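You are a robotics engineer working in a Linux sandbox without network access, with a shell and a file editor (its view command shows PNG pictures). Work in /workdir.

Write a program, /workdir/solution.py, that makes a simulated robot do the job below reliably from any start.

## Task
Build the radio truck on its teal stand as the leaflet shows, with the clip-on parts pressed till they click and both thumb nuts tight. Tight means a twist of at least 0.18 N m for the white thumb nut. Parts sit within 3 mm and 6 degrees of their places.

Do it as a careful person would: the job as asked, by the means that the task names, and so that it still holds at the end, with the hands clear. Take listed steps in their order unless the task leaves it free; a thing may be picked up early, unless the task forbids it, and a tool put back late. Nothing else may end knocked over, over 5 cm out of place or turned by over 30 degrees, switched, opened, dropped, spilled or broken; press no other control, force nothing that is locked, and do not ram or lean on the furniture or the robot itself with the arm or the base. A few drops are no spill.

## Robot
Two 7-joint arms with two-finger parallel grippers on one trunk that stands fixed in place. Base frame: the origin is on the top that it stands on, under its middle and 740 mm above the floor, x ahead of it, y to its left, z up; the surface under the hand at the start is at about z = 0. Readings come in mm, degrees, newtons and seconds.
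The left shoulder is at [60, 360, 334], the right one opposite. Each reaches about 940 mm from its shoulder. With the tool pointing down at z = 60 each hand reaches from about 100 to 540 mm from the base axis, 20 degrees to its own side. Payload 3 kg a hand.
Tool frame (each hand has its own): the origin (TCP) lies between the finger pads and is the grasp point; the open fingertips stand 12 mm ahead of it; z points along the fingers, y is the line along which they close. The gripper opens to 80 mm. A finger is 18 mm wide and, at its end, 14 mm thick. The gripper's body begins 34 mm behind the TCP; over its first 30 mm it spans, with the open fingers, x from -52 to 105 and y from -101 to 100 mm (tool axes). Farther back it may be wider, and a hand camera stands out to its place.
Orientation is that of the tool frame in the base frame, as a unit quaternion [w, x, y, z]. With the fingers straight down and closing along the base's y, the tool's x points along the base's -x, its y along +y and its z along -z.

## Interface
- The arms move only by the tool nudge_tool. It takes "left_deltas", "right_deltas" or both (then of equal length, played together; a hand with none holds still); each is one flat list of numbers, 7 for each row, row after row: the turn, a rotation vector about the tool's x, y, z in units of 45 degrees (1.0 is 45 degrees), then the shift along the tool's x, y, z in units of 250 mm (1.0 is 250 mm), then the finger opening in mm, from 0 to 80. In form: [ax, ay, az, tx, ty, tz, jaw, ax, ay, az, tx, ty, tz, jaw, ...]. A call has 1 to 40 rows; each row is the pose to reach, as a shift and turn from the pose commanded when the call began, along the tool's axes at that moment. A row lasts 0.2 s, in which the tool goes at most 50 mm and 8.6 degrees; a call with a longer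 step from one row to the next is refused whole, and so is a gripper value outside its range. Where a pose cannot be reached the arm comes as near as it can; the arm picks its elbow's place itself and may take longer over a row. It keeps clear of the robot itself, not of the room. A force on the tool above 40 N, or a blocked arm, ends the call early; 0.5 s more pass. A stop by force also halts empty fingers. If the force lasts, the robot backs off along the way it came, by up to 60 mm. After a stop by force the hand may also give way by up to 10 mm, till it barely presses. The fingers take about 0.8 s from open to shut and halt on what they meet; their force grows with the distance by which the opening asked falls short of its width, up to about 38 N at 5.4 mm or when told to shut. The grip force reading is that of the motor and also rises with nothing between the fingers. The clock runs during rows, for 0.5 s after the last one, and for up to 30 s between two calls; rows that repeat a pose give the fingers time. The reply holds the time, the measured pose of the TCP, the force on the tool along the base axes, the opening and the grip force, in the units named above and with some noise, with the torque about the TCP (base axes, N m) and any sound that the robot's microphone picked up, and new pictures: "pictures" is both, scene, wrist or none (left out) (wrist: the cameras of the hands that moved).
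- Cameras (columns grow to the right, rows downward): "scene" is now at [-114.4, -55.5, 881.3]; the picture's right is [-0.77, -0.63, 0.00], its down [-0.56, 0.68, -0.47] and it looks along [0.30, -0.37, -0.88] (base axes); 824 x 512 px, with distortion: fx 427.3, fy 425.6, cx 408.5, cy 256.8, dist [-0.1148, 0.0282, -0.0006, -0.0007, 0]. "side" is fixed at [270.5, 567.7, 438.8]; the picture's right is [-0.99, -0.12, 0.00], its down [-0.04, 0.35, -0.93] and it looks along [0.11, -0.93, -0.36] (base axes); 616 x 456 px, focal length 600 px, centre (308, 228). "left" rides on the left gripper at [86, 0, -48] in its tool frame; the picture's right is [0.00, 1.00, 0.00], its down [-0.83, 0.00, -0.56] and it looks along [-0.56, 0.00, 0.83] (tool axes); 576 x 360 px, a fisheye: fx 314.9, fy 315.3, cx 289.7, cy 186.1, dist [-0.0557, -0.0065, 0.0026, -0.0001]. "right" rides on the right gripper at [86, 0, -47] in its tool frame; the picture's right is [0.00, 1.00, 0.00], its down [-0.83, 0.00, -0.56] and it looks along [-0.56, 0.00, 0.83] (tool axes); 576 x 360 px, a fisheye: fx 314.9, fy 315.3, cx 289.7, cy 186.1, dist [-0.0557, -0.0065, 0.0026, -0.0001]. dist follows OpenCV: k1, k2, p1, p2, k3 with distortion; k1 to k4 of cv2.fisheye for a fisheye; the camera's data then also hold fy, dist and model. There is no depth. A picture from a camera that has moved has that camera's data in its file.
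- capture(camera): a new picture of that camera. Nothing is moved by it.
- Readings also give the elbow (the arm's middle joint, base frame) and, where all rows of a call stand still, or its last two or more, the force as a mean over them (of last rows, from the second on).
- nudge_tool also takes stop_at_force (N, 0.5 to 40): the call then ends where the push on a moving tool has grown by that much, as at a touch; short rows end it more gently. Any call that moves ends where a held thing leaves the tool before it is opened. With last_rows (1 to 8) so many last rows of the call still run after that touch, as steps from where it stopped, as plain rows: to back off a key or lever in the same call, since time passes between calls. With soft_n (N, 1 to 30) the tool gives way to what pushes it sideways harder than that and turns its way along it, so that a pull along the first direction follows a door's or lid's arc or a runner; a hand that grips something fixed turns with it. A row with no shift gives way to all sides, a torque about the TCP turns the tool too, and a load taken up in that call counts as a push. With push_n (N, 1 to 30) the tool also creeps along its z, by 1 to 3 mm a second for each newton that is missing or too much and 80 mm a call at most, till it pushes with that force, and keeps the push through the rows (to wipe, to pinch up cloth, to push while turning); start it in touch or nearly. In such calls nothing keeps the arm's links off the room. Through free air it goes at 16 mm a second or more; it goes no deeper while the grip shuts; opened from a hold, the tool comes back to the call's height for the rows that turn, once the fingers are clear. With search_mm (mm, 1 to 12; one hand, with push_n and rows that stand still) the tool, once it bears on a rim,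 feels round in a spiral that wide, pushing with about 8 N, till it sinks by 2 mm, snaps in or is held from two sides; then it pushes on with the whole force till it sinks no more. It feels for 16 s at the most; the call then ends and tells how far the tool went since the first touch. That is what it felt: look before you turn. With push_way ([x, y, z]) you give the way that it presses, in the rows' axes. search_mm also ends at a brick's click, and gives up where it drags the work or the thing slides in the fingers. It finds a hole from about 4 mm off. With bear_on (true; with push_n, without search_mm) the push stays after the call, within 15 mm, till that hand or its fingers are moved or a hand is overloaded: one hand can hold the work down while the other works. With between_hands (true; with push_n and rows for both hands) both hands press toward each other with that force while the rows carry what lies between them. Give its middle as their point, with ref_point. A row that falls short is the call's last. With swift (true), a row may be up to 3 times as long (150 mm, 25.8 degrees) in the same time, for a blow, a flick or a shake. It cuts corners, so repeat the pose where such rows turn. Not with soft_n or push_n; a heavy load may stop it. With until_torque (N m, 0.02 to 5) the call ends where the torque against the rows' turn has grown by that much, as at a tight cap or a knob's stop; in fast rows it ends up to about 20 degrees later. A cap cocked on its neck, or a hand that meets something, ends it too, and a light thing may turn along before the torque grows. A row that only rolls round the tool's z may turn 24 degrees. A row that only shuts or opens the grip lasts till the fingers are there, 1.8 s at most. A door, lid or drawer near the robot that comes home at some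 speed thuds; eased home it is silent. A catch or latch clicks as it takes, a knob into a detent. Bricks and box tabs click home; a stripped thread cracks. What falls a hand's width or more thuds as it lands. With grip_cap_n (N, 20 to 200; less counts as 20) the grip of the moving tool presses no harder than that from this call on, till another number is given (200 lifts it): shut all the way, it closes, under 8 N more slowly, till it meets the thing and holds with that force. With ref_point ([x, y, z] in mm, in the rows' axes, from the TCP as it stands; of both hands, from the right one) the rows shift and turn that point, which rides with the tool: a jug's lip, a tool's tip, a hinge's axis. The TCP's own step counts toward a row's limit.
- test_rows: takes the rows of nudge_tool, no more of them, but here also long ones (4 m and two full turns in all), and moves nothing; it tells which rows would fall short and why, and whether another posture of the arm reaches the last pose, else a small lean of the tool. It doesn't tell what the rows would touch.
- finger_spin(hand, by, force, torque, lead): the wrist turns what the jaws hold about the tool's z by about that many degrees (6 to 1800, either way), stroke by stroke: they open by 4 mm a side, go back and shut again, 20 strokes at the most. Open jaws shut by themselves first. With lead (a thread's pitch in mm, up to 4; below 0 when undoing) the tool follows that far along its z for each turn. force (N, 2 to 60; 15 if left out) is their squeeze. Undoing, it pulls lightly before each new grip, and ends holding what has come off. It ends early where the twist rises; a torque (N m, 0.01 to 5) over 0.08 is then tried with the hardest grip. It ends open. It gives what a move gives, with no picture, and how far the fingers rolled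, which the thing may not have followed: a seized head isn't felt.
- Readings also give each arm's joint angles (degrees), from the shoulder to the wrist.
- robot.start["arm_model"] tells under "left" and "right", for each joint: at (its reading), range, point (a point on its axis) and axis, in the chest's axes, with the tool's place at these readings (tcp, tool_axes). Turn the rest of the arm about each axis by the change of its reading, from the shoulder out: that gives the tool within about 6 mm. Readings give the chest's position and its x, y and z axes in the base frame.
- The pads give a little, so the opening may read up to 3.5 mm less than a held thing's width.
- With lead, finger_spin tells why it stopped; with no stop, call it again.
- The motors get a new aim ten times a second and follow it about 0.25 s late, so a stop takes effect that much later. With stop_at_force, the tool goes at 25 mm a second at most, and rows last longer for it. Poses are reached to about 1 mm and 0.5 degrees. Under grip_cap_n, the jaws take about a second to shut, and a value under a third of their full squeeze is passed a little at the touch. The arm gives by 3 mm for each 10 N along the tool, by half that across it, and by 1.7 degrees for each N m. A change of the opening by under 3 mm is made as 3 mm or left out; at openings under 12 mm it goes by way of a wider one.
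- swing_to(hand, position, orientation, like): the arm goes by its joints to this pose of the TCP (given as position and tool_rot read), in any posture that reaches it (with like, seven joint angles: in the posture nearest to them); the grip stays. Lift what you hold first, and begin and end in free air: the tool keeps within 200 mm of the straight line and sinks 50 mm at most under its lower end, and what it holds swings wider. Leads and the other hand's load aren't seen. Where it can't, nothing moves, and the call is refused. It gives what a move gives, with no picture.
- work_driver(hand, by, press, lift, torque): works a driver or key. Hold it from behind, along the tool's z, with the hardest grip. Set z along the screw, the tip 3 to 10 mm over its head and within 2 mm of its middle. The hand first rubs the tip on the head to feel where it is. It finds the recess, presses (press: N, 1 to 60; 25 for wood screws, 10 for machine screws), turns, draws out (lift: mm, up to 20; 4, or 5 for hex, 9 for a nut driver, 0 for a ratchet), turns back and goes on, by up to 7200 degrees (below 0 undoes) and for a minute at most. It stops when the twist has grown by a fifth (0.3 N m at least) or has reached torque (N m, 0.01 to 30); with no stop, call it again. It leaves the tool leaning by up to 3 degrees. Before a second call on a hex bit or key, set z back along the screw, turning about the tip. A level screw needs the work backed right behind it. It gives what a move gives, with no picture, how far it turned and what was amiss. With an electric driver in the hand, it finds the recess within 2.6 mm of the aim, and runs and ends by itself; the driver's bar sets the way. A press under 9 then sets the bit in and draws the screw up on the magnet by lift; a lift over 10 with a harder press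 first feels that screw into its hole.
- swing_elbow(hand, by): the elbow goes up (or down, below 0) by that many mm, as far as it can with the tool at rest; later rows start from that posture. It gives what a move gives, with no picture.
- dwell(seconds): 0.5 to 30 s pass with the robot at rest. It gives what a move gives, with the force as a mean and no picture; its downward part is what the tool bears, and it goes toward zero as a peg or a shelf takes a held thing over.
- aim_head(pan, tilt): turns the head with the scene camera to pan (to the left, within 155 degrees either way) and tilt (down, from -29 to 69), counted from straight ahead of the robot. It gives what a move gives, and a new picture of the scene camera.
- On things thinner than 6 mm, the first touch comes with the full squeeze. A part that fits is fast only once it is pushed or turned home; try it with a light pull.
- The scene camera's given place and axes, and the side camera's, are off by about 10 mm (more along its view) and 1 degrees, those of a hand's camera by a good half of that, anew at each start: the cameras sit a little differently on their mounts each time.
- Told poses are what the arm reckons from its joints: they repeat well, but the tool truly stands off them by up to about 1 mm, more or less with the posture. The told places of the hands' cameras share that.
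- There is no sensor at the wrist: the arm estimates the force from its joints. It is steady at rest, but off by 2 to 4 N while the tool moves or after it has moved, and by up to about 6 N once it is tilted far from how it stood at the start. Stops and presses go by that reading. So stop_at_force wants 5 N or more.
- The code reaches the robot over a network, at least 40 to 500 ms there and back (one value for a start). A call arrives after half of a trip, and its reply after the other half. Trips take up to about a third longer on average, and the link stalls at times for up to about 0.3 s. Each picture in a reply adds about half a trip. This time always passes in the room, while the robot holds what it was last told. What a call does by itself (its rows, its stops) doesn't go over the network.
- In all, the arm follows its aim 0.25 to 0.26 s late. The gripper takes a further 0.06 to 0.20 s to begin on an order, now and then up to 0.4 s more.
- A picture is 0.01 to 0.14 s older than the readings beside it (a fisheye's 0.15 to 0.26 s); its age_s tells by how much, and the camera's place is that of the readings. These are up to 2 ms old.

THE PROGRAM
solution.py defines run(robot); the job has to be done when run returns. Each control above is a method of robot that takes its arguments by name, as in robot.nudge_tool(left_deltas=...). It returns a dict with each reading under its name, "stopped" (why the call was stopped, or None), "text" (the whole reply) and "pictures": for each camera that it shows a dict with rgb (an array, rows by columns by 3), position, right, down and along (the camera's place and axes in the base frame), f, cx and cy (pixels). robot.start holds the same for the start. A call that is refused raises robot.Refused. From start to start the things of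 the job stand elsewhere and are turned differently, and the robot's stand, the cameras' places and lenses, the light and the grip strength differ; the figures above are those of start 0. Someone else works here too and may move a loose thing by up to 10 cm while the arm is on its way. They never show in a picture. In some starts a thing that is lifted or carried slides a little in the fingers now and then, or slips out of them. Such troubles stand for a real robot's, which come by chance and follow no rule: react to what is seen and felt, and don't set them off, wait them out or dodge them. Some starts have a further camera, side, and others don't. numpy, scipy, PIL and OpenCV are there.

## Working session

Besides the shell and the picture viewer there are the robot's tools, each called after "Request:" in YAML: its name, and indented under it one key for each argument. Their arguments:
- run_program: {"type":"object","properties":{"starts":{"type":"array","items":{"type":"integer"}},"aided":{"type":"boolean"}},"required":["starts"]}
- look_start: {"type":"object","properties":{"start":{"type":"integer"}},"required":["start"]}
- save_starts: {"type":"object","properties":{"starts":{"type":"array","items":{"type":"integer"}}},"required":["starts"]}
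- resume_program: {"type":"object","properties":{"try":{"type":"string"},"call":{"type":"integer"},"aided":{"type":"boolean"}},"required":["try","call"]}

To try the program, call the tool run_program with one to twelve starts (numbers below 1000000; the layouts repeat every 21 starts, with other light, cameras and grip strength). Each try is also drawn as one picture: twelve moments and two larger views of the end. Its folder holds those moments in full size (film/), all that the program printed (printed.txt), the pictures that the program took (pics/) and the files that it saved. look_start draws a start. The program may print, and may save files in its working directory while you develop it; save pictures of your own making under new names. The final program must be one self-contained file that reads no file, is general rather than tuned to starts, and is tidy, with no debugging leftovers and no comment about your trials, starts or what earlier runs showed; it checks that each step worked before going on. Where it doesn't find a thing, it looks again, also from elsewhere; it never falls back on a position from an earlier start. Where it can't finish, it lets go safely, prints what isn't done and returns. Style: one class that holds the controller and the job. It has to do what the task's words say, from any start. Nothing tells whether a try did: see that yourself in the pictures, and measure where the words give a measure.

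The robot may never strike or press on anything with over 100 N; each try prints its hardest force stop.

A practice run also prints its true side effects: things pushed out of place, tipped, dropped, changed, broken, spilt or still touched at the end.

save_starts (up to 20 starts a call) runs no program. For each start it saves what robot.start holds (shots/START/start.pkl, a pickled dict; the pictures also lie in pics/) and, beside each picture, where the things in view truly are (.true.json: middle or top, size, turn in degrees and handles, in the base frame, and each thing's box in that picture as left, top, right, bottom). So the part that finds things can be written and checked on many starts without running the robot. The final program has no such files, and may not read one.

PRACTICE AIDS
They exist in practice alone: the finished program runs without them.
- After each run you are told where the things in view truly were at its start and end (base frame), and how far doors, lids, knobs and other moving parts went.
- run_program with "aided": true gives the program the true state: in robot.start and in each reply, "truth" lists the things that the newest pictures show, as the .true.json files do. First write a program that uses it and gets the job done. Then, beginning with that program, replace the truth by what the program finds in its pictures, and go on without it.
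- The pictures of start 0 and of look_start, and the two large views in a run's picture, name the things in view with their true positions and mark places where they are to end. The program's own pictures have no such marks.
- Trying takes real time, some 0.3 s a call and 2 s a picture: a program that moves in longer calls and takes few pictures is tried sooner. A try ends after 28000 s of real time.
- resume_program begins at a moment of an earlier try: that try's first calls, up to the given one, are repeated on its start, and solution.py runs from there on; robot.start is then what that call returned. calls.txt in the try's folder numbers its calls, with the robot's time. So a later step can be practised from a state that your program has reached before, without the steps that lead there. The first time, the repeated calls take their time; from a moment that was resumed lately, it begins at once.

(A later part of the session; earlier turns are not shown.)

Request:
run_program:
  starts: [125,148,153,151,152,154,155,157,159,160,162,163]
  aided: false

```text
start 125: the program ran to its end; ended at 2639 s after 1141 calls; force stops 0; side effects: none; picture: runs/078_start125/film.png
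truly, at the start (base frame, mm): truck chassis middle [232.0, -288.0, 33.0], turned -92.0 degrees; truck battery middle [542.0, -300.0, 9.0], turned 145.0 degrees; plain axle middle [391.0, 233.0, 27.0], turned -82.0 degrees; geared axle middle [220.0, 293.0, 27.0], turned -64.0 degrees; truck body middle [339.0, -329.0, 18.0], turned -106.0 degrees; spare wheel middle [540.0, 267.0, 9.0], turned -4.0 degrees; truck motor middle [78.0, 143.0, 10.0], turned -173.0 degrees; radio receiver middle [184.0, 29.0, 8.0], turned -130.0 degrees; truck bumper middle [232.0, -95.0, 7.0], turned 77.0 degrees; bull bar middle [52.0, -146.0, 13.0], turned -143.0 degrees; white thumb nut middle [361.0, -149.0, 7.0], turned 161.0 degrees; white thumb nut middle [240.0, 45.0, 7.0], turned -111.0 degrees; truck seat middle [450.0, -64.0, 17.0], turned -105.0 degrees; roll bar middle [439.0, 110.0, 6.0], turned -73.0 degrees; truck aerial middle [462.0, 174.0, 46.0], turned -96.0 degrees; exhaust stack middle [366.0, 105.0, 7.0], turned 10.0 degrees
truly, at the end (base frame, mm): truck chassis middle [325.0, 0.0, 67.0], turned -90.0 degrees; truck battery middle [325.0, 11.0, 51.0], turned 90.0 degrees; plain axle middle [324.0, -71.0, 53.0], turned 90.0 degrees; geared axle middle [324.0, 73.0, 53.0], turned -90.0 degrees; truck body middle [325.0, 2.0, 74.0], turned -90.0 degrees; spare wheel middle [325.0, 90.0, 79.0], turned -72.0 degrees; truck motor middle [328.0, 58.0, 52.0], turned -92.0 degrees; radio receiver middle [325.0, -37.0, 50.0], turned -90.0 degrees; truck bumper middle [325.0, 115.0, 49.0], turned -90.0 degrees; bull bar middle [324.0, -114.0, 62.0], turned -90.0 degrees; white thumb nut middle [325.0, -90.0, 95.0], turned -9.0 degrees; white thumb nut middle [325.0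, 90.0, 95.0], turned 128.0 degrees; truck seat middle [325.0, 12.0, 91.0], turned -90.0 degrees; roll bar middle [325.0, 49.0, 100.0], turned 91.0 degrees; truck aerial middle [341.0, -52.0, 134.0], turned 144.0 degrees; exhaust stack middle [309.0, -52.0, 109.0], turned -50.0 degrees
The seat slipped out of the fingers.
The nut slipped out of the fingers.
The truck is built.

start 148: the program did not end by itself; ended at 155 s after 86 calls; force stops 0; side effects: none; picture: runs/078_start148/film.png
truly, at the start (base frame, mm): truck chassis middle [195.0, -251.0, 33.0], turned 110.0 degrees; truck battery middle [469.0, 296.0, 9.0], turned -65.0 degrees; plain axle middle [124.0, 156.0, 27.0], turned -150.0 degrees; geared axle middle [359.0, 279.0, 27.0], turned -130.0 degrees; truck body middle [342.0, -358.0, 18.0], turned 83.0 degrees; spare wheel middle [403.0, 153.0, 9.0], turned -148.0 degrees; truck motor middle [425.0, 62.0, 10.0], turned 23.0 degrees; radio receiver middle [214.0, 17.0, 8.0], turned 114.0 degrees; truck bumper middle [328.0, -166.0, 7.0], turned -1.0 degrees; bull bar middle [434.0, -66.0, 13.0], turned -112.0 degrees; white thumb nut middle [402.0, -2.0, 7.0], turned 54.0 degrees; white thumb nut middle [182.0, -33.0, 7.0], turned -31.0 degrees; truck seat middle [243.0, -70.0, 17.0], turned -95.0 degrees; roll bar middle [219.0, 302.0, 6.0], turned 157.0 degrees; truck aerial middle [469.0, 158.0, 46.0], turned -107.0 degrees; exhaust stack middle [295.0, 126.0, 7.0], turned 124.0 degrees
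truly, at the end (base frame, mm): truck chassis middle [195.0, -251.0, 33.0], turned 110.0 degrees; truck battery middle [469.0, 296.0, 9.0], turned -65.0 degrees; plain axle middle [124.0, 156.0, 27.0], turned -150.0 degrees; geared axle middle [359.0, 279.0, 27.0], turned -130.0 degrees; truck body middle [342.0, -358.0, 18.0], turned 83.0 degrees; spare wheel middle [403.0, 153.0, 9.0], turned -148.0 degrees; truck motor middle [425.0, 62.0, 10.0], turned 23.0 degrees; radio receiver middle [214.0, 17.0, 8.0], turned 114.0 degrees; truck bumper middle [328.0, -166.0, 7.0], turned -1.0 degrees; bull bar middle [434.0, -66.0, 13.0], turned -112.0 degrees; white thumb nut middle [402.0, -2.0, 7.0], turned 54.0 degrees; white thumb nut middle [182.0, -33.0, 7.0], turned -31.0 degrees; truck seat middle [243.0, -70.0, 17.0], turned -95.0 degrees; roll bar middle [219.0, 302.0, 6.0], turned 157.0 degrees; truck aerial middle [469.0, 158.0, 46.0], turned -107.0 degrees; exhaust stack middle [295.0, 126.0, 7.0], turned 124.0 degrees

start 153: the program ran to its end; ended at 2584 s after 1149 calls; force stops 0; side effects: none; picture: runs/078_start153/film.png
truly, at the start (base frame, mm): truck chassis middle [202.0, -655.0, 33.0], turned 96.0 degrees; truck battery middle [153.0, 54.0, 9.0], turned -68.0 degrees; plain axle middle [433.0, 15.0, 27.0], turned 47.0 degrees; geared axle middle [15.0, -164.0, 27.0], turned 133.0 degrees; truck body middle [291.0, -527.0, 18.0], turned -92.0 degrees; spare wheel middle [282.0, -54.0, 9.0], turned -122.0 degrees; truck motor middle [369.0, -346.0, 10.0], turned 140.0 degrees; radio receiver middle [427.0, -251.0, 8.0], turned 105.0 degrees; truck bumper middle [161.0, -99.0, 7.0], turned 176.0 degrees; bull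 bar middle [395.0, -464.0, 13.0], turned 23.0 degrees; white thumb nut middle [99.0, -521.0, 7.0], turned 7.0 degrees; white thumb nut middle [178.0, -265.0, 7.0], turned -5.0 degrees; truck seat middle [402.0, -596.0, 17.0], turned -20.0 degrees; roll bar middle [397.0, -176.0, 6.0], turned -167.0 degrees; truck aerial middle [424.0, -117.0, 46.0], turned -94.0 degrees; exhaust stack middle [224.0, 51.0, 7.0], turned -130.0 degrees
truly, at the end (base frame, mm): truck chassis middle [275.0, -250.0, 67.0], turned -90.0 degrees; truck battery middle [275.0, -239.0, 51.0], turned -90.0 degrees; plain axle middle [275.0, -321.0, 53.0], turned -90.0 degrees; geared axle middle [276.0, -178.0, 53.0], turned -90.0 degrees; truck body middle [276.0, -249.0, 74.0], turned -90.0 degrees; spare wheel middle [275.0, -160.0, 79.0], turned 30.0 degrees; truck motor middle [278.0, -192.0, 52.0], turned -90.0 degrees; radio receiver middle [275.0, -287.0, 50.0], turned -90.0 degrees; truck bumper middle [275.0, -135.0, 49.0], turned -90.0 degrees; bull bar middle [276.0, -364.0, 62.0], turned -90.0 degrees; white thumb nut middle [276.0, -340.0, 95.0], turned -54.0 degrees; white thumb nut middle [275.0, -160.0, 95.0], turned -19.0 degrees; truck seat middle [276.0, -239.0, 91.0], turned -90.0 degrees; roll bar middle [276.0, -202.0, 100.0], turned 91.0 degrees; truck aerial middle [292.0, -303.0, 134.0], turned -169.0 degrees; exhaust stack middle [260.0, -303.0, 109.0], turned -39.0 degrees
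The truck is built.

start 151: the program ran to its end; ended at 2392 s after 1108 calls; force stops 0; side effects: none; picture: runs/078_start151/film.png
truly, at the start (base frame, mm): truck chassis middle [166.0, -658.0, 33.0], turned 180.0 degrees; truck battery middle [265.0, -238.0, 9.0], turned -78.0 degrees; plain axle middle [115.0, -195.0, 27.0], turned -36.0 degrees; geared axle middle [153.0, -10.0, 27.0], turned -86.0 degrees; truck body middle [353.0, -592.0, 18.0], turned -88.0 degrees; spare wheel middle [356.0, -143.0, 9.0], turned -108.0 degrees; truck motor middle [311.0, -420.0, 10.0], turned 145.0 degrees; radio receiver middle [461.0, -269.0, 8.0], turned -38.0 degrees; truck bumper middle [436.0, -674.0, 7.0], turned 105.0 degrees; bull bar middle [455.0, -364.0, 13.0], turned 163.0 degrees; white thumb nut middle [267.0, -120.0, 7.0], turned 158.0 degrees; white thumb nut middle [178.0, -295.0, 7.0], turned -82.0 degrees; truck seat middle [392.0, -400.0, 17.0], turned -166.0 degrees; roll bar middle [269.0, -336.0, 9.0], turned 155.0 degrees; truck aerial middle [395.0, -39.0, 46.0], turned -95.0 degrees; exhaust stack middle [256.0, 3.0, 7.0], turned -177.0 degrees
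truly, at the end (base frame, mm): truck chassis middle [327.0, -302.0, 71.0], turned 89.0 degrees; truck battery middle [325.0, 7.0, 9.0], turned -90.0 degrees; plain axle middle [115.0, -195.0, 27.0], turned -36.0 degrees; geared axle middle [153.0, -10.0, 27.0], turned -86.0 degrees; truck body middle [353.0, -592.0, 18.0], turned -88.0 degrees; spare wheel middle [386.0, -114.0, 9.0], turned 161.0 degrees; truck motor middle [428.0, -608.0, 10.0], turned 91.0 degrees; radio receiver middle [461.0, -269.0, 8.0], turned -38.0 degrees; truck bumper middle [436.0, -674.0, 7.0], turned 105.0 degrees; bull bar middle [201.0, -104.0, 6.0], turned -93.0 degrees; white thumb nut middle [267.0, -120.0, 7.0], turned 157.0 degrees; white thumb nut middle [205.0, -218.0, 7.0], turned -68.0 degrees; truck seat middle [296.0, -67.0, 17.0], turned -119.0 degrees; roll bar middle [215.0, -116.0, 22.0], turned -92.0 degrees; truck aerial middle [395.0, -39.0, 46.0], turned -95.0 degrees; exhaust stack middle [256.0, 3.0, 7.0], turned -177.0 degrees
Not fitted: chassis, motor, battery, receiver, geared axle, plain axle, bumper, bull bar, body, spare wheel, nut, nut, roll bar, seat, exhaust, aerial, cab, beacon, beacon

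start 152: the program ran to its end; ended at 2929 s after 1173 calls; force stops 0; side effects: none; picture: runs/078_start152/film.png
truly, at the start (base frame, mm): truck chassis middle [196.0, -569.0, 33.0], turned 93.0 degrees; truck battery middle [383.0, -135.0, 9.0], turned -69.0 degrees; plain axle middle [283.0, -15.0, 27.0], turned 117.0 degrees; geared axle middle [158.0, 49.0, 27.0], turned -22.0 degrees; truck body middle [286.0, -488.0, 18.0], turned -86.0 degrees; spare wheel middle [410.0, 3.0, 9.0], turned -165.0 degrees; truck motor middle [431.0, 75.0, 10.0], turned -73.0 degrees; radio receiver middle [188.0, -214.0, 8.0], turned 111.0 degrees; truck bumper middle [114.0, -198.0, 7.0], turned 174.0 degrees; bull bar middle [247.0, -304.0, 13.0], turned 80.0 degrees; white thumb nut middle [434.0, -273.0, 7.0], turned -2.0 degrees; white thumb nut middle [214.0, -366.0, 7.0], turned 29.0 degrees; truck seat middle [476.0, -444.0, 17.0], turned 136.0 degrees; roll bar middle [119.0, -77.0, 6.0], turned 80.0 degrees; truck aerial middle [486.0, 7.0, 46.0], turned -85.0 degrees; exhaust stack middle [381.0, -349.0, 7.0], turned -49.0 degrees
truly, at the end (base frame, mm): truck chassis middle [325.0, -200.0, 67.0], turned -90.0 degrees; truck battery middle [326.0, -190.0, 51.0], turned 90.0 degrees; plain axle middle [324.0, -272.0, 53.0], turned 90.0 degrees; geared axle middle [325.0, -128.0, 53.0], turned -90.0 degrees; truck body middle [325.0, -200.0, 74.0], turned -90.0 degrees; spare wheel middle [326.0, -111.0, 79.0], turned -62.0 degrees; truck motor middle [329.0, -143.0, 52.0], turned -91.0 degrees; radio receiver middle [325.0, -237.0, 50.0], turned 90.0 degrees; truck bumper middle [326.0, -86.0, 49.0], turned -91.0 degrees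; bull bar middle [325.0, -315.0, 62.0], turned -91.0 degrees; white thumb nut middle [325.0, -290.0, 95.0], turned 47.0 degrees; white thumb nut middle [326.0, -110.0, 95.0], turned -46.0 degrees; truck seat middle [325.0, -190.0, 91.0], turned -90.0 degrees; roll bar middle [325.0, -153.0, 100.0], turned 90.0 degrees; truck aerial middle [341.0, -254.0, 134.0], turned 141.0 degrees; exhaust stack middle [309.0, -254.0, 109.0], turned -26.0 degrees
The chassis slipped out of the fingers.
The bumper slipped out of the fingers.
The body slipped out of the fingers.
The roll bar slipped out of the fingers.
The truck is built.

start 154: the program ran to its end; ended at 2367 s after 910 calls; force stops 0; side effects: none; picture: runs/078_start154/film.png
truly, at the start (base frame, mm): truck chassis middle [221.0, -369.0, 33.0], turned 86.0 degrees; truck battery middle [457.0, -67.0, 9.0], turned 116.0 degrees; plain axle middle [297.0, 61.0, 27.0], turned -55.0 degrees; geared axle middle [132.0, -91.0, 27.0], turned 37.0 degrees; truck body middle [321.0, -264.0, 18.0], turned -79.0 degrees; spare wheel middle [230.0, 279.0, 9.0], turned -154.0 degrees; truck motor middle [422.0, 240.0, 10.0], turned -116.0 degrees; radio receiver middle [305.0, 182.0, 8.0], turned -38.0 degrees; truck bumper middle [580.0, -253.0, 7.0], turned -103.0 degrees; bull bar middle [261.0, -65.0, 13.0], turned -78.0 degrees; white thumb nut middle [197.0, 8.0, 7.0], turned 72.0 degrees; white thumb nut middle [78.0, 113.0, 7.0], turned -84.0 degrees; truck seat middle [406.0, -209.0, 17.0], turned -110.0 degrees; roll bar middle [439.0, 70.0, 6.0], turned -146.0 degrees; truck aerial middle [505.0, 93.0, 46.0], turned -93.0 degrees; exhaust stack middle [377.0, 190.0, 7.0],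 turned -35.0 degrees
truly, at the end (base frame, mm): truck chassis middle [325.0, 0.0, 67.0], turned -90.0 degrees; truck battery middle [325.0, 10.0, 51.0], turned 90.0 degrees; plain axle middle [325.0, -72.0, 53.0], turned -90.0 degrees; geared axle middle [326.0, 71.0, 53.0], turned -90.0 degrees; truck body middle [325.0, 1.0, 74.0], turned -90.0 degrees; spare wheel middle [325.0, 89.0, 79.0], turned -92.0 degrees; truck motor middle [328.0, 57.0, 52.0], turned -90.0 degrees; radio receiver middle [325.0, -37.0, 50.0], turned -89.0 degrees; truck bumper middle [325.0, 114.0, 49.0], turned -90.0 degrees; bull bar middle [325.0, -115.0, 62.0], turned -90.0 degrees; white thumb nut middle [325.0, -90.0, 95.0], turned 98.0 degrees; white thumb nut middle [325.0, 90.0, 95.0], turned -128.0 degrees; truck seat middle [325.0, 11.0, 91.0], turned -90.0 degrees; roll bar middle [325.0, 48.0, 100.0], turned 91.0 degrees; truck aerial middle [341.0, -53.0, 134.0], turned 56.0 degrees; exhaust stack middle [309.0, -53.0, 109.0], turned -49.0 degrees
The truck is built.

start 155: the program ran to its end; ended at 2366 s after 943 calls; force stops 0; side effects: none; picture: runs/078_start155/film.png
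truly, at the start (base frame, mm): truck chassis middle [230.0, -303.0, 33.0], turned -91.0 degrees; truck battery middle [180.0, -58.0, 9.0], turned 21.0 degrees; plain axle middle [39.0, 136.0, 27.0], turned -71.0 degrees; geared axle middle [401.0, 226.0, 27.0], turned 156.0 degrees; truck body middle [304.0, -407.0, 18.0], turned 90.0 degrees; spare wheel middle [519.0, 288.0, 9.0], turned 65.0 degrees; truck motor middle [145.0, 105.0, 10.0], turned -139.0 degrees; radio receiver middle [397.0, 111.0, 8.0], turned -123.0 degrees; truck bumper middle [304.0, -118.0, 7.0], turned 73.0 degrees; bull bar middle [372.0, -266.0, 13.0], turned -172.0 degrees; white thumb nut middle [164.0, -286.0, 7.0], turned 40.0 degrees; white thumb nut middle [73.0, -109.0, 7.0], turned -24.0 degrees; truck seat middle [435.0, -303.0, 17.0], turned 48.0 degrees; roll bar middle [285.0, 166.0, 6.0], turned 140.0 degrees; truck aerial middle [480.0, 65.0, 46.0], turned -84.0 degrees; exhaust stack middle [404.0, -26.0, 7.0], turned 56.0 degrees
truly, at the end (base frame, mm): truck chassis middle [325.0, 0.0, 67.0], turned -90.0 degrees; truck battery middle [324.0, 10.0, 51.0], turned -90.0 degrees; plain axle middle [324.0, -72.0, 53.0], turned -91.0 degrees; geared axle middle [324.0, 71.0, 53.0], turned -90.0 degrees; truck body middle [325.0, 1.0, 74.0], turned -90.0 degrees; spare wheel middle [325.0, 89.0, 79.0], turned 11.0 degrees; truck motor middle [328.0, 57.0, 52.0], turned -90.0 degrees; radio receiver middle [325.0, -37.0, 50.0], turned -89.0 degrees; truck bumper middle [325.0, 114.0, 49.0], turned -90.0 degrees; bull bar middle [325.0, -115.0, 62.0], turned -90.0 degrees; white thumb nut middle [325.0, 90.0, 95.0], turned -110.0 degrees; white thumb nut middle [325.0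, -90.0, 95.0], turned 110.0 degrees; truck seat middle [325.0, 11.0, 91.0], turned -90.0 degrees; roll bar middle [325.0, 48.0, 100.0], turned 89.0 degrees; truck aerial middle [341.0, -53.0, 134.0], turned 98.0 degrees; exhaust stack middle [309.0, -53.0, 109.0], turned -66.0 degrees
The body slipped out of the fingers.
The truck is built.

start 157: the program ran to its end; ended at 3006 s after 1170 calls; force stops 0; side effects: none; picture: runs/078_start157/film.png
truly, at the start (base frame, mm): truck chassis middle [247.0, -359.0, 33.0], turned -81.0 degrees; truck battery middle [477.0, 31.0, 9.0], turned 41.0 degrees; plain axle middle [358.0, 174.0, 27.0], turned 178.0 degrees; geared axle middle [119.0, 196.0, 27.0], turned 22.0 degrees; truck body middle [346.0, -268.0, 18.0], turned -91.0 degrees; spare wheel middle [500.0, 310.0, 9.0], turned -143.0 degrees; truck motor middle [283.0, 253.0, 10.0], turned 130.0 degrees; radio receiver middle [125.0, -32.0, 8.0], turned -87.0 degrees; truck bumper middle [499.0, -318.0, 7.0], turned 161.0 degrees; bull bar middle [431.0, -208.0, 13.0], turned 91.0 degrees; white thumb nut middle [446.0, -35.0, 7.0], turned 172.0 degrees; white thumb nut middle [16.0, -257.0, 7.0], turned 1.0 degrees; truck seat middle [325.0, -107.0, 17.0], turned -168.0 degrees; roll bar middle [250.0, -25.0, 6.0], turned -108.0 degrees; truck aerial middle [408.0, 260.0, 46.0], turned -88.0 degrees; exhaust stack middle [259.0, 156.0, 7.0], turned -38.0 degrees
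truly, at the end (base frame, mm): truck chassis middle [325.0, 0.0, 67.0], turned -90.0 degrees; truck battery middle [324.0, 10.0, 51.0], turned 91.0 degrees; plain axle middle [325.0, -71.0, 53.0], turned -90.0 degrees; geared axle middle [325.0, 73.0, 53.0], turned -90.0 degrees; truck body middle [325.0, 2.0, 74.0], turned -89.0 degrees; spare wheel middle [324.0, 89.0, 79.0], turned 23.0 degrees; truck motor middle [327.0, 58.0, 52.0], turned -90.0 degrees; radio receiver middle [325.0, -37.0, 50.0], turned -90.0 degrees; truck bumper middle [324.0, 115.0, 49.0], turned -89.0 degrees; bull bar middle [326.0, -114.0, 62.0], turned -90.0 degrees; white thumb nut middle [325.0, -90.0, 95.0], turned -19.0 degrees; white thumb nut middle [324.0, 90.0, 95.0], turned 16.0 degrees; truck seat middle [324.0, 12.0, 91.0], turned -90.0 degrees; roll bar middle [324.0, 49.0, 100.0], turned 91.0 degrees; truck aerial middle [341.0, -52.0, 134.0], turned -73.0 degrees; exhaust stack middle [309.0, -52.0, 109.0], turned -48.0 degrees
The truck is built.

start 159: the program did not end by itself; ended at 160 s after 84 calls; force stops 0; side effects: none; picture: runs/078_start159/film.png
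truly, at the start (base frame, mm): truck chassis middle [240.0, -313.0, 33.0], turned 82.0 degrees; truck battery middle [497.0, 334.0, 9.0], turned 21.0 degrees; plain axle middle [152.0, 119.0, 27.0], turned -77.0 degrees; geared axle middle [375.0, 235.0, 27.0], turned 4.0 degrees; truck body middle [335.0, -289.0, 18.0], turned -90.0 degrees; spare wheel middle [413.0, 118.0, 9.0], turned 69.0 degrees; truck motor middle [422.0, 17.0, 10.0], turned 97.0 degrees; radio receiver middle [489.0, -186.0, 8.0], turned -170.0 degrees; truck bumper middle [276.0, 153.0, 7.0], turned 166.0 degrees; bull bar middle [82.0, -176.0, 13.0], turned -137.0 degrees; white thumb nut middle [134.0, 18.0, 7.0], turned -29.0 degrees; white thumb nut middle [174.0, -104.0, 7.0], turned 88.0 degrees; truck seat middle [226.0, -125.0, 17.0], turned 104.0 degrees; roll bar middle [437.0, -57.0, 6.0], turned 62.0 degrees; truck aerial middle [470.0, 227.0, 46.0], turned -68.0 degrees; exhaust stack middle [239.0, -28.0, 7.0], turned -141.0 degrees
truly, at the end (base frame, mm): truck chassis middle [240.0, -313.0, 33.0], turned 82.0 degrees; truck battery middle [497.0, 334.0, 9.0], turned 21.0 degrees; plain axle middle [152.0, 119.0, 27.0], turned -77.0 degrees; geared axle middle [375.0, 235.0, 27.0], turned 4.0 degrees; truck body middle [335.0, -289.0, 18.0], turned -90.0 degrees; spare wheel middle [413.0, 118.0, 9.0], turned 69.0 degrees; truck motor middle [422.0, 17.0, 10.0], turned 97.0 degrees; radio receiver middle [489.0, -186.0, 8.0], turned -170.0 degrees; truck bumper middle [276.0, 153.0, 7.0], turned 166.0 degrees; bull bar middle [82.0, -176.0, 13.0], turned -137.0 degrees; white thumb nut middle [134.0, 18.0, 7.0], turned -29.0 degrees; white thumb nut middle [174.0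, -104.0, 7.0], turned 88.0 degrees; truck seat middle [226.0, -125.0, 17.0], turned 104.0 degrees; roll bar middle [437.0, -57.0, 6.0], turned 62.0 degrees; truck aerial middle [470.0, 227.0, 46.0], turned -68.0 degrees; exhaust stack middle [239.0, -28.0, 7.0], turned -141.0 degrees

start 160: the program ran to its end; ended at 2217 s after 876 calls; force stops 0; side effects: none; picture: runs/078_start160/film.png
truly, at the start (base frame, mm): truck chassis middle [231.0, -328.0, 33.0], turned -91.0 degrees; truck battery middle [422.0, -165.0, 9.0], turned 53.0 degrees; plain axle middle [438.0, 19.0, 27.0], turned -91.0 degrees; geared axle middle [111.0, 129.0, 27.0], turned -174.0 degrees; truck body middle [335.0, -428.0, 18.0], turned -97.0 degrees; spare wheel middle [236.0, -23.0, 9.0], turned -18.0 degrees; truck motor middle [412.0, 107.0, 10.0], turned -92.0 degrees; radio receiver middle [65.0, -210.0, 8.0], turned -11.0 degrees; truck bumper middle [474.0, -283.0, 7.0], turned 168.0 degrees; bull bar middle [614.0, -447.0, 13.0], turned 132.0 degrees; white thumb nut middle [481.0, -116.0, 7.0], turned 28.0 degrees; white thumb nut middle [335.0, 66.0, 7.0], turned -137.0 degrees; truck seat middle [133.0, -242.0, 17.0], turned -156.0 degrees; roll bar middle [348.0, 168.0, 6.0], turned -6.0 degrees; truck aerial middle [454.0, 156.0, 46.0], turned -88.0 degrees; exhaust stack middle [276.0, 108.0, 7.0], turned 142.0 degrees
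truly, at the end (base frame, mm): truck chassis middle [325.0, -100.0, 67.0], turned -90.0 degrees; truck battery middle [325.0, -90.0, 51.0], turned 90.0 degrees; plain axle middle [325.0, -172.0, 53.0], turned 90.0 degrees; geared axle middle [326.0, -28.0, 53.0], turned -89.0 degrees; truck body middle [326.0, -99.0, 74.0], turned -90.0 degrees; spare wheel middle [325.0, -10.0, 79.0], turned 19.0 degrees; truck motor middle [328.0, -42.0, 52.0], turned -90.0 degrees; radio receiver middle [325.0, -137.0, 50.0], turned -90.0 degrees; truck bumper middle [325.0, 15.0, 49.0], turned -91.0 degrees; bull bar middle [326.0, -214.0, 62.0], turned -90.0 degrees; white thumb nut middle [326.0, -190.0, 95.0], turned 133.0 degrees; white thumb nut middle [325.0, -10.0, 95.0], turned 175.0 degrees; truck seat middle [133.0, -242.0, 17.0], turned -156.0 degrees; roll bar middle [322.0, -25.0, 94.0], turned 83.0 degrees; truck aerial middle [454.0, 156.0, 46.0], turned -88.0 degrees; exhaust stack middle [276.0, 108.0, 7.0], turned 142.0 degrees
The plain axle slipped out of the fingers.
Not fitted: roll bar, seat, exhaust, aerial, cab, beacon, beacon

start 162: the program did not end by itself; ended at 162 s after 87 calls; force stops 0; side effects: none; picture: runs/078_start162/film.png
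truly, at the start (base frame, mm): truck chassis middle [235.0, -394.0, 33.0], turned -91.0 degrees; truck battery middle [442.0, -383.0, 9.0], turned 1.0 degrees; plain axle middle [243.0, 163.0, 27.0], turned 0.0 degrees; geared axle middle [453.0, 249.0, 27.0], turned -36.0 degrees; truck body middle [335.0, -339.0, 18.0], turned -90.0 degrees; spare wheel middle [318.0, 102.0, 9.0], turned 2.0 degrees; truck motor middle [92.0, 189.0, 10.0], turned -112.0 degrees; radio receiver middle [242.0, -89.0, 8.0], turned 121.0 degrees; truck bumper middle [424.0, -43.0, 7.0], turned 64.0 degrees; bull bar middle [312.0, -177.0, 13.0], turned 92.0 degrees; white thumb nut middle [58.0, -142.0, 7.0], turned -18.0 degrees; white thumb nut middle [253.0, 23.0, 7.0], turned -78.0 degrees; truck seat middle [506.0, -240.0, 17.0], turned -176.0 degrees; roll bar middle [163.0, 154.0, 6.0], turned 170.0 degrees; truck aerial middle [417.0, 46.0, 46.0], turned -54.0 degrees; exhaust stack middle [426.0, -114.0, 7.0], turned -44.0 degrees
truly, at the end (base frame, mm): truck chassis middle [235.0, -394.0, 33.0], turned -91.0 degrees; truck battery middle [442.0, -383.0, 9.0], turned 1.0 degrees; plain axle middle [243.0, 163.0, 27.0], turned 0.0 degrees; geared axle middle [453.0, 249.0, 27.0], turned -36.0 degrees; truck body middle [335.0, -339.0, 18.0], turned -90.0 degrees; spare wheel middle [318.0, 102.0, 9.0], turned 2.0 degrees; truck motor middle [92.0, 189.0, 10.0], turned -112.0 degrees; radio receiver middle [242.0, -89.0, 8.0], turned 121.0 degrees; truck bumper middle [424.0, -43.0, 7.0], turned 64.0 degrees; bull bar middle [312.0, -177.0, 13.0], turned 92.0 degrees; white thumb nut middle [58.0, -142.0, 7.0], turned -18.0 degrees; white thumb nut middle [253.0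, 23.0, 7.0], turned -78.0 degrees; truck seat middle [506.0, -240.0, 17.0], turned -176.0 degrees; roll bar middle [163.0, 154.0, 6.0], turned 170.0 degrees; truck aerial middle [417.0, 46.0, 46.0], turned -54.0 degrees; exhaust stack middle [426.0, -114.0, 7.0], turned -44.0 degrees

start 163: the program did not end by itself; ended at 164 s after 86 calls; force stops 0; side effects: none; picture: runs/078_start163/film.png
truly, at the start (base frame, mm): truck chassis middle [238.0, -389.0, 33.0], turned 88.0 degrees; truck battery middle [118.0, -103.0, 9.0], turned -162.0 degrees; plain axle middle [305.0, -81.0, 27.0], turned 23.0 degrees; geared axle middle [118.0, 87.0, 27.0], turned 61.0 degrees; truck body middle [382.0, -440.0, 18.0], turned -108.0 degrees; spare wheel middle [228.0, 32.0, 9.0], turned 92.0 degrees; truck motor middle [405.0, -109.0, 10.0], turned -127.0 degrees; radio receiver middle [153.0, -275.0, 8.0], turned 81.0 degrees; truck bumper middle [94.0, -213.0, 7.0], turned -130.0 degrees; bull bar middle [156.0, -521.0, 13.0], turned 27.0 degrees; white thumb nut middle [293.0, 63.0, 7.0], turned -112.0 degrees; white thumb nut middle [469.0, -173.0, 7.0], turned 52.0 degrees; truck seat middle [464.0, -285.0, 17.0], turned 129.0 degrees; roll bar middle [440.0, 52.0, 6.0], turned -141.0 degrees; truck aerial middle [368.0, 78.0, 46.0], turned -85.0 degrees; exhaust stack middle [379.0, -281.0, 7.0], turned -121.0 degrees
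truly, at the end (base frame, mm): truck chassis middle [238.0, -389.0, 33.0], turned 88.0 degrees; truck battery middle [118.0, -103.0, 9.0], turned -162.0 degrees; plain axle middle [305.0, -81.0, 27.0], turned 23.0 degrees; geared axle middle [118.0, 87.0, 27.0], turned 61.0 degrees; truck body middle [382.0, -440.0, 18.0], turned -108.0 degrees; spare wheel middle [228.0, 32.0, 9.0], turned 92.0 degrees; truck motor middle [405.0, -109.0, 10.0], turned -127.0 degrees; radio receiver middle [153.0, -275.0, 8.0], turned 81.0 degrees; truck bumper middle [94.0, -213.0, 7.0], turned -130.0 degrees; bull bar middle [156.0, -521.0, 13.0], turned 27.0 degrees; white thumb nut middle [293.0, 63.0, 7.0], turned -112.0 degrees; white thumb nut middle [469.0, -173.0, 7.0], turned 52.0 degrees; truck seat middle [464.0, -285.0, 17.0], turned 129.0 degrees; roll bar middle [440.0, 52.0, 6.0], turned -141.0 degrees; truck aerial middle [368.0, 78.0, 46.0], turned -85.0 degrees; exhaust stack middle [379.0, -281.0, 7.0], turned -121.0 degrees
```

```bash
cd /workdir; free -m; nproc; cat /sys/fs/cgroup/memory.max /sys/fs/cgroup/memory.peak /sys/fs/cgroup/memory.events 2>/dev/null; for s in 148 159 162 163; do echo == $s; ls runs/078_start$s; tail -5 runs/078_start$s/printed.txt | cut -c1-200; tail -3 runs/078_start$s/calls.txt | cut -c1-200; done
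```

```text
               total        used        free      shared  buff/cache   available
Mem:            3984         384        3490          13         370        3599
Swap:              0           0           0
2
== 148
calls.txt
film
film.png
pics
printed.txt
solution.py
84 151.2 s swing_to
85 153.6 s swing_to
86 154.6 s nudge_tool
== 159
calls.txt
film
film.png
pics
printed.txt
solution.py
82 154.2 s nudge_tool
83 158.4 s swing_to
84 159.4 s nudge_tool
== 162
calls.txt
film
film.png
pics
printed.txt
solution.py
85 158.7 s swing_to
86 161.2 s swing_to
87 162.3 s nudge_tool
== 163
calls.txt
film
film.png
pics
printed.txt
solution.py
84 159.5 s nudge_tool
85 162.6 s swing_to
86 163.7 s nudge_tool
```

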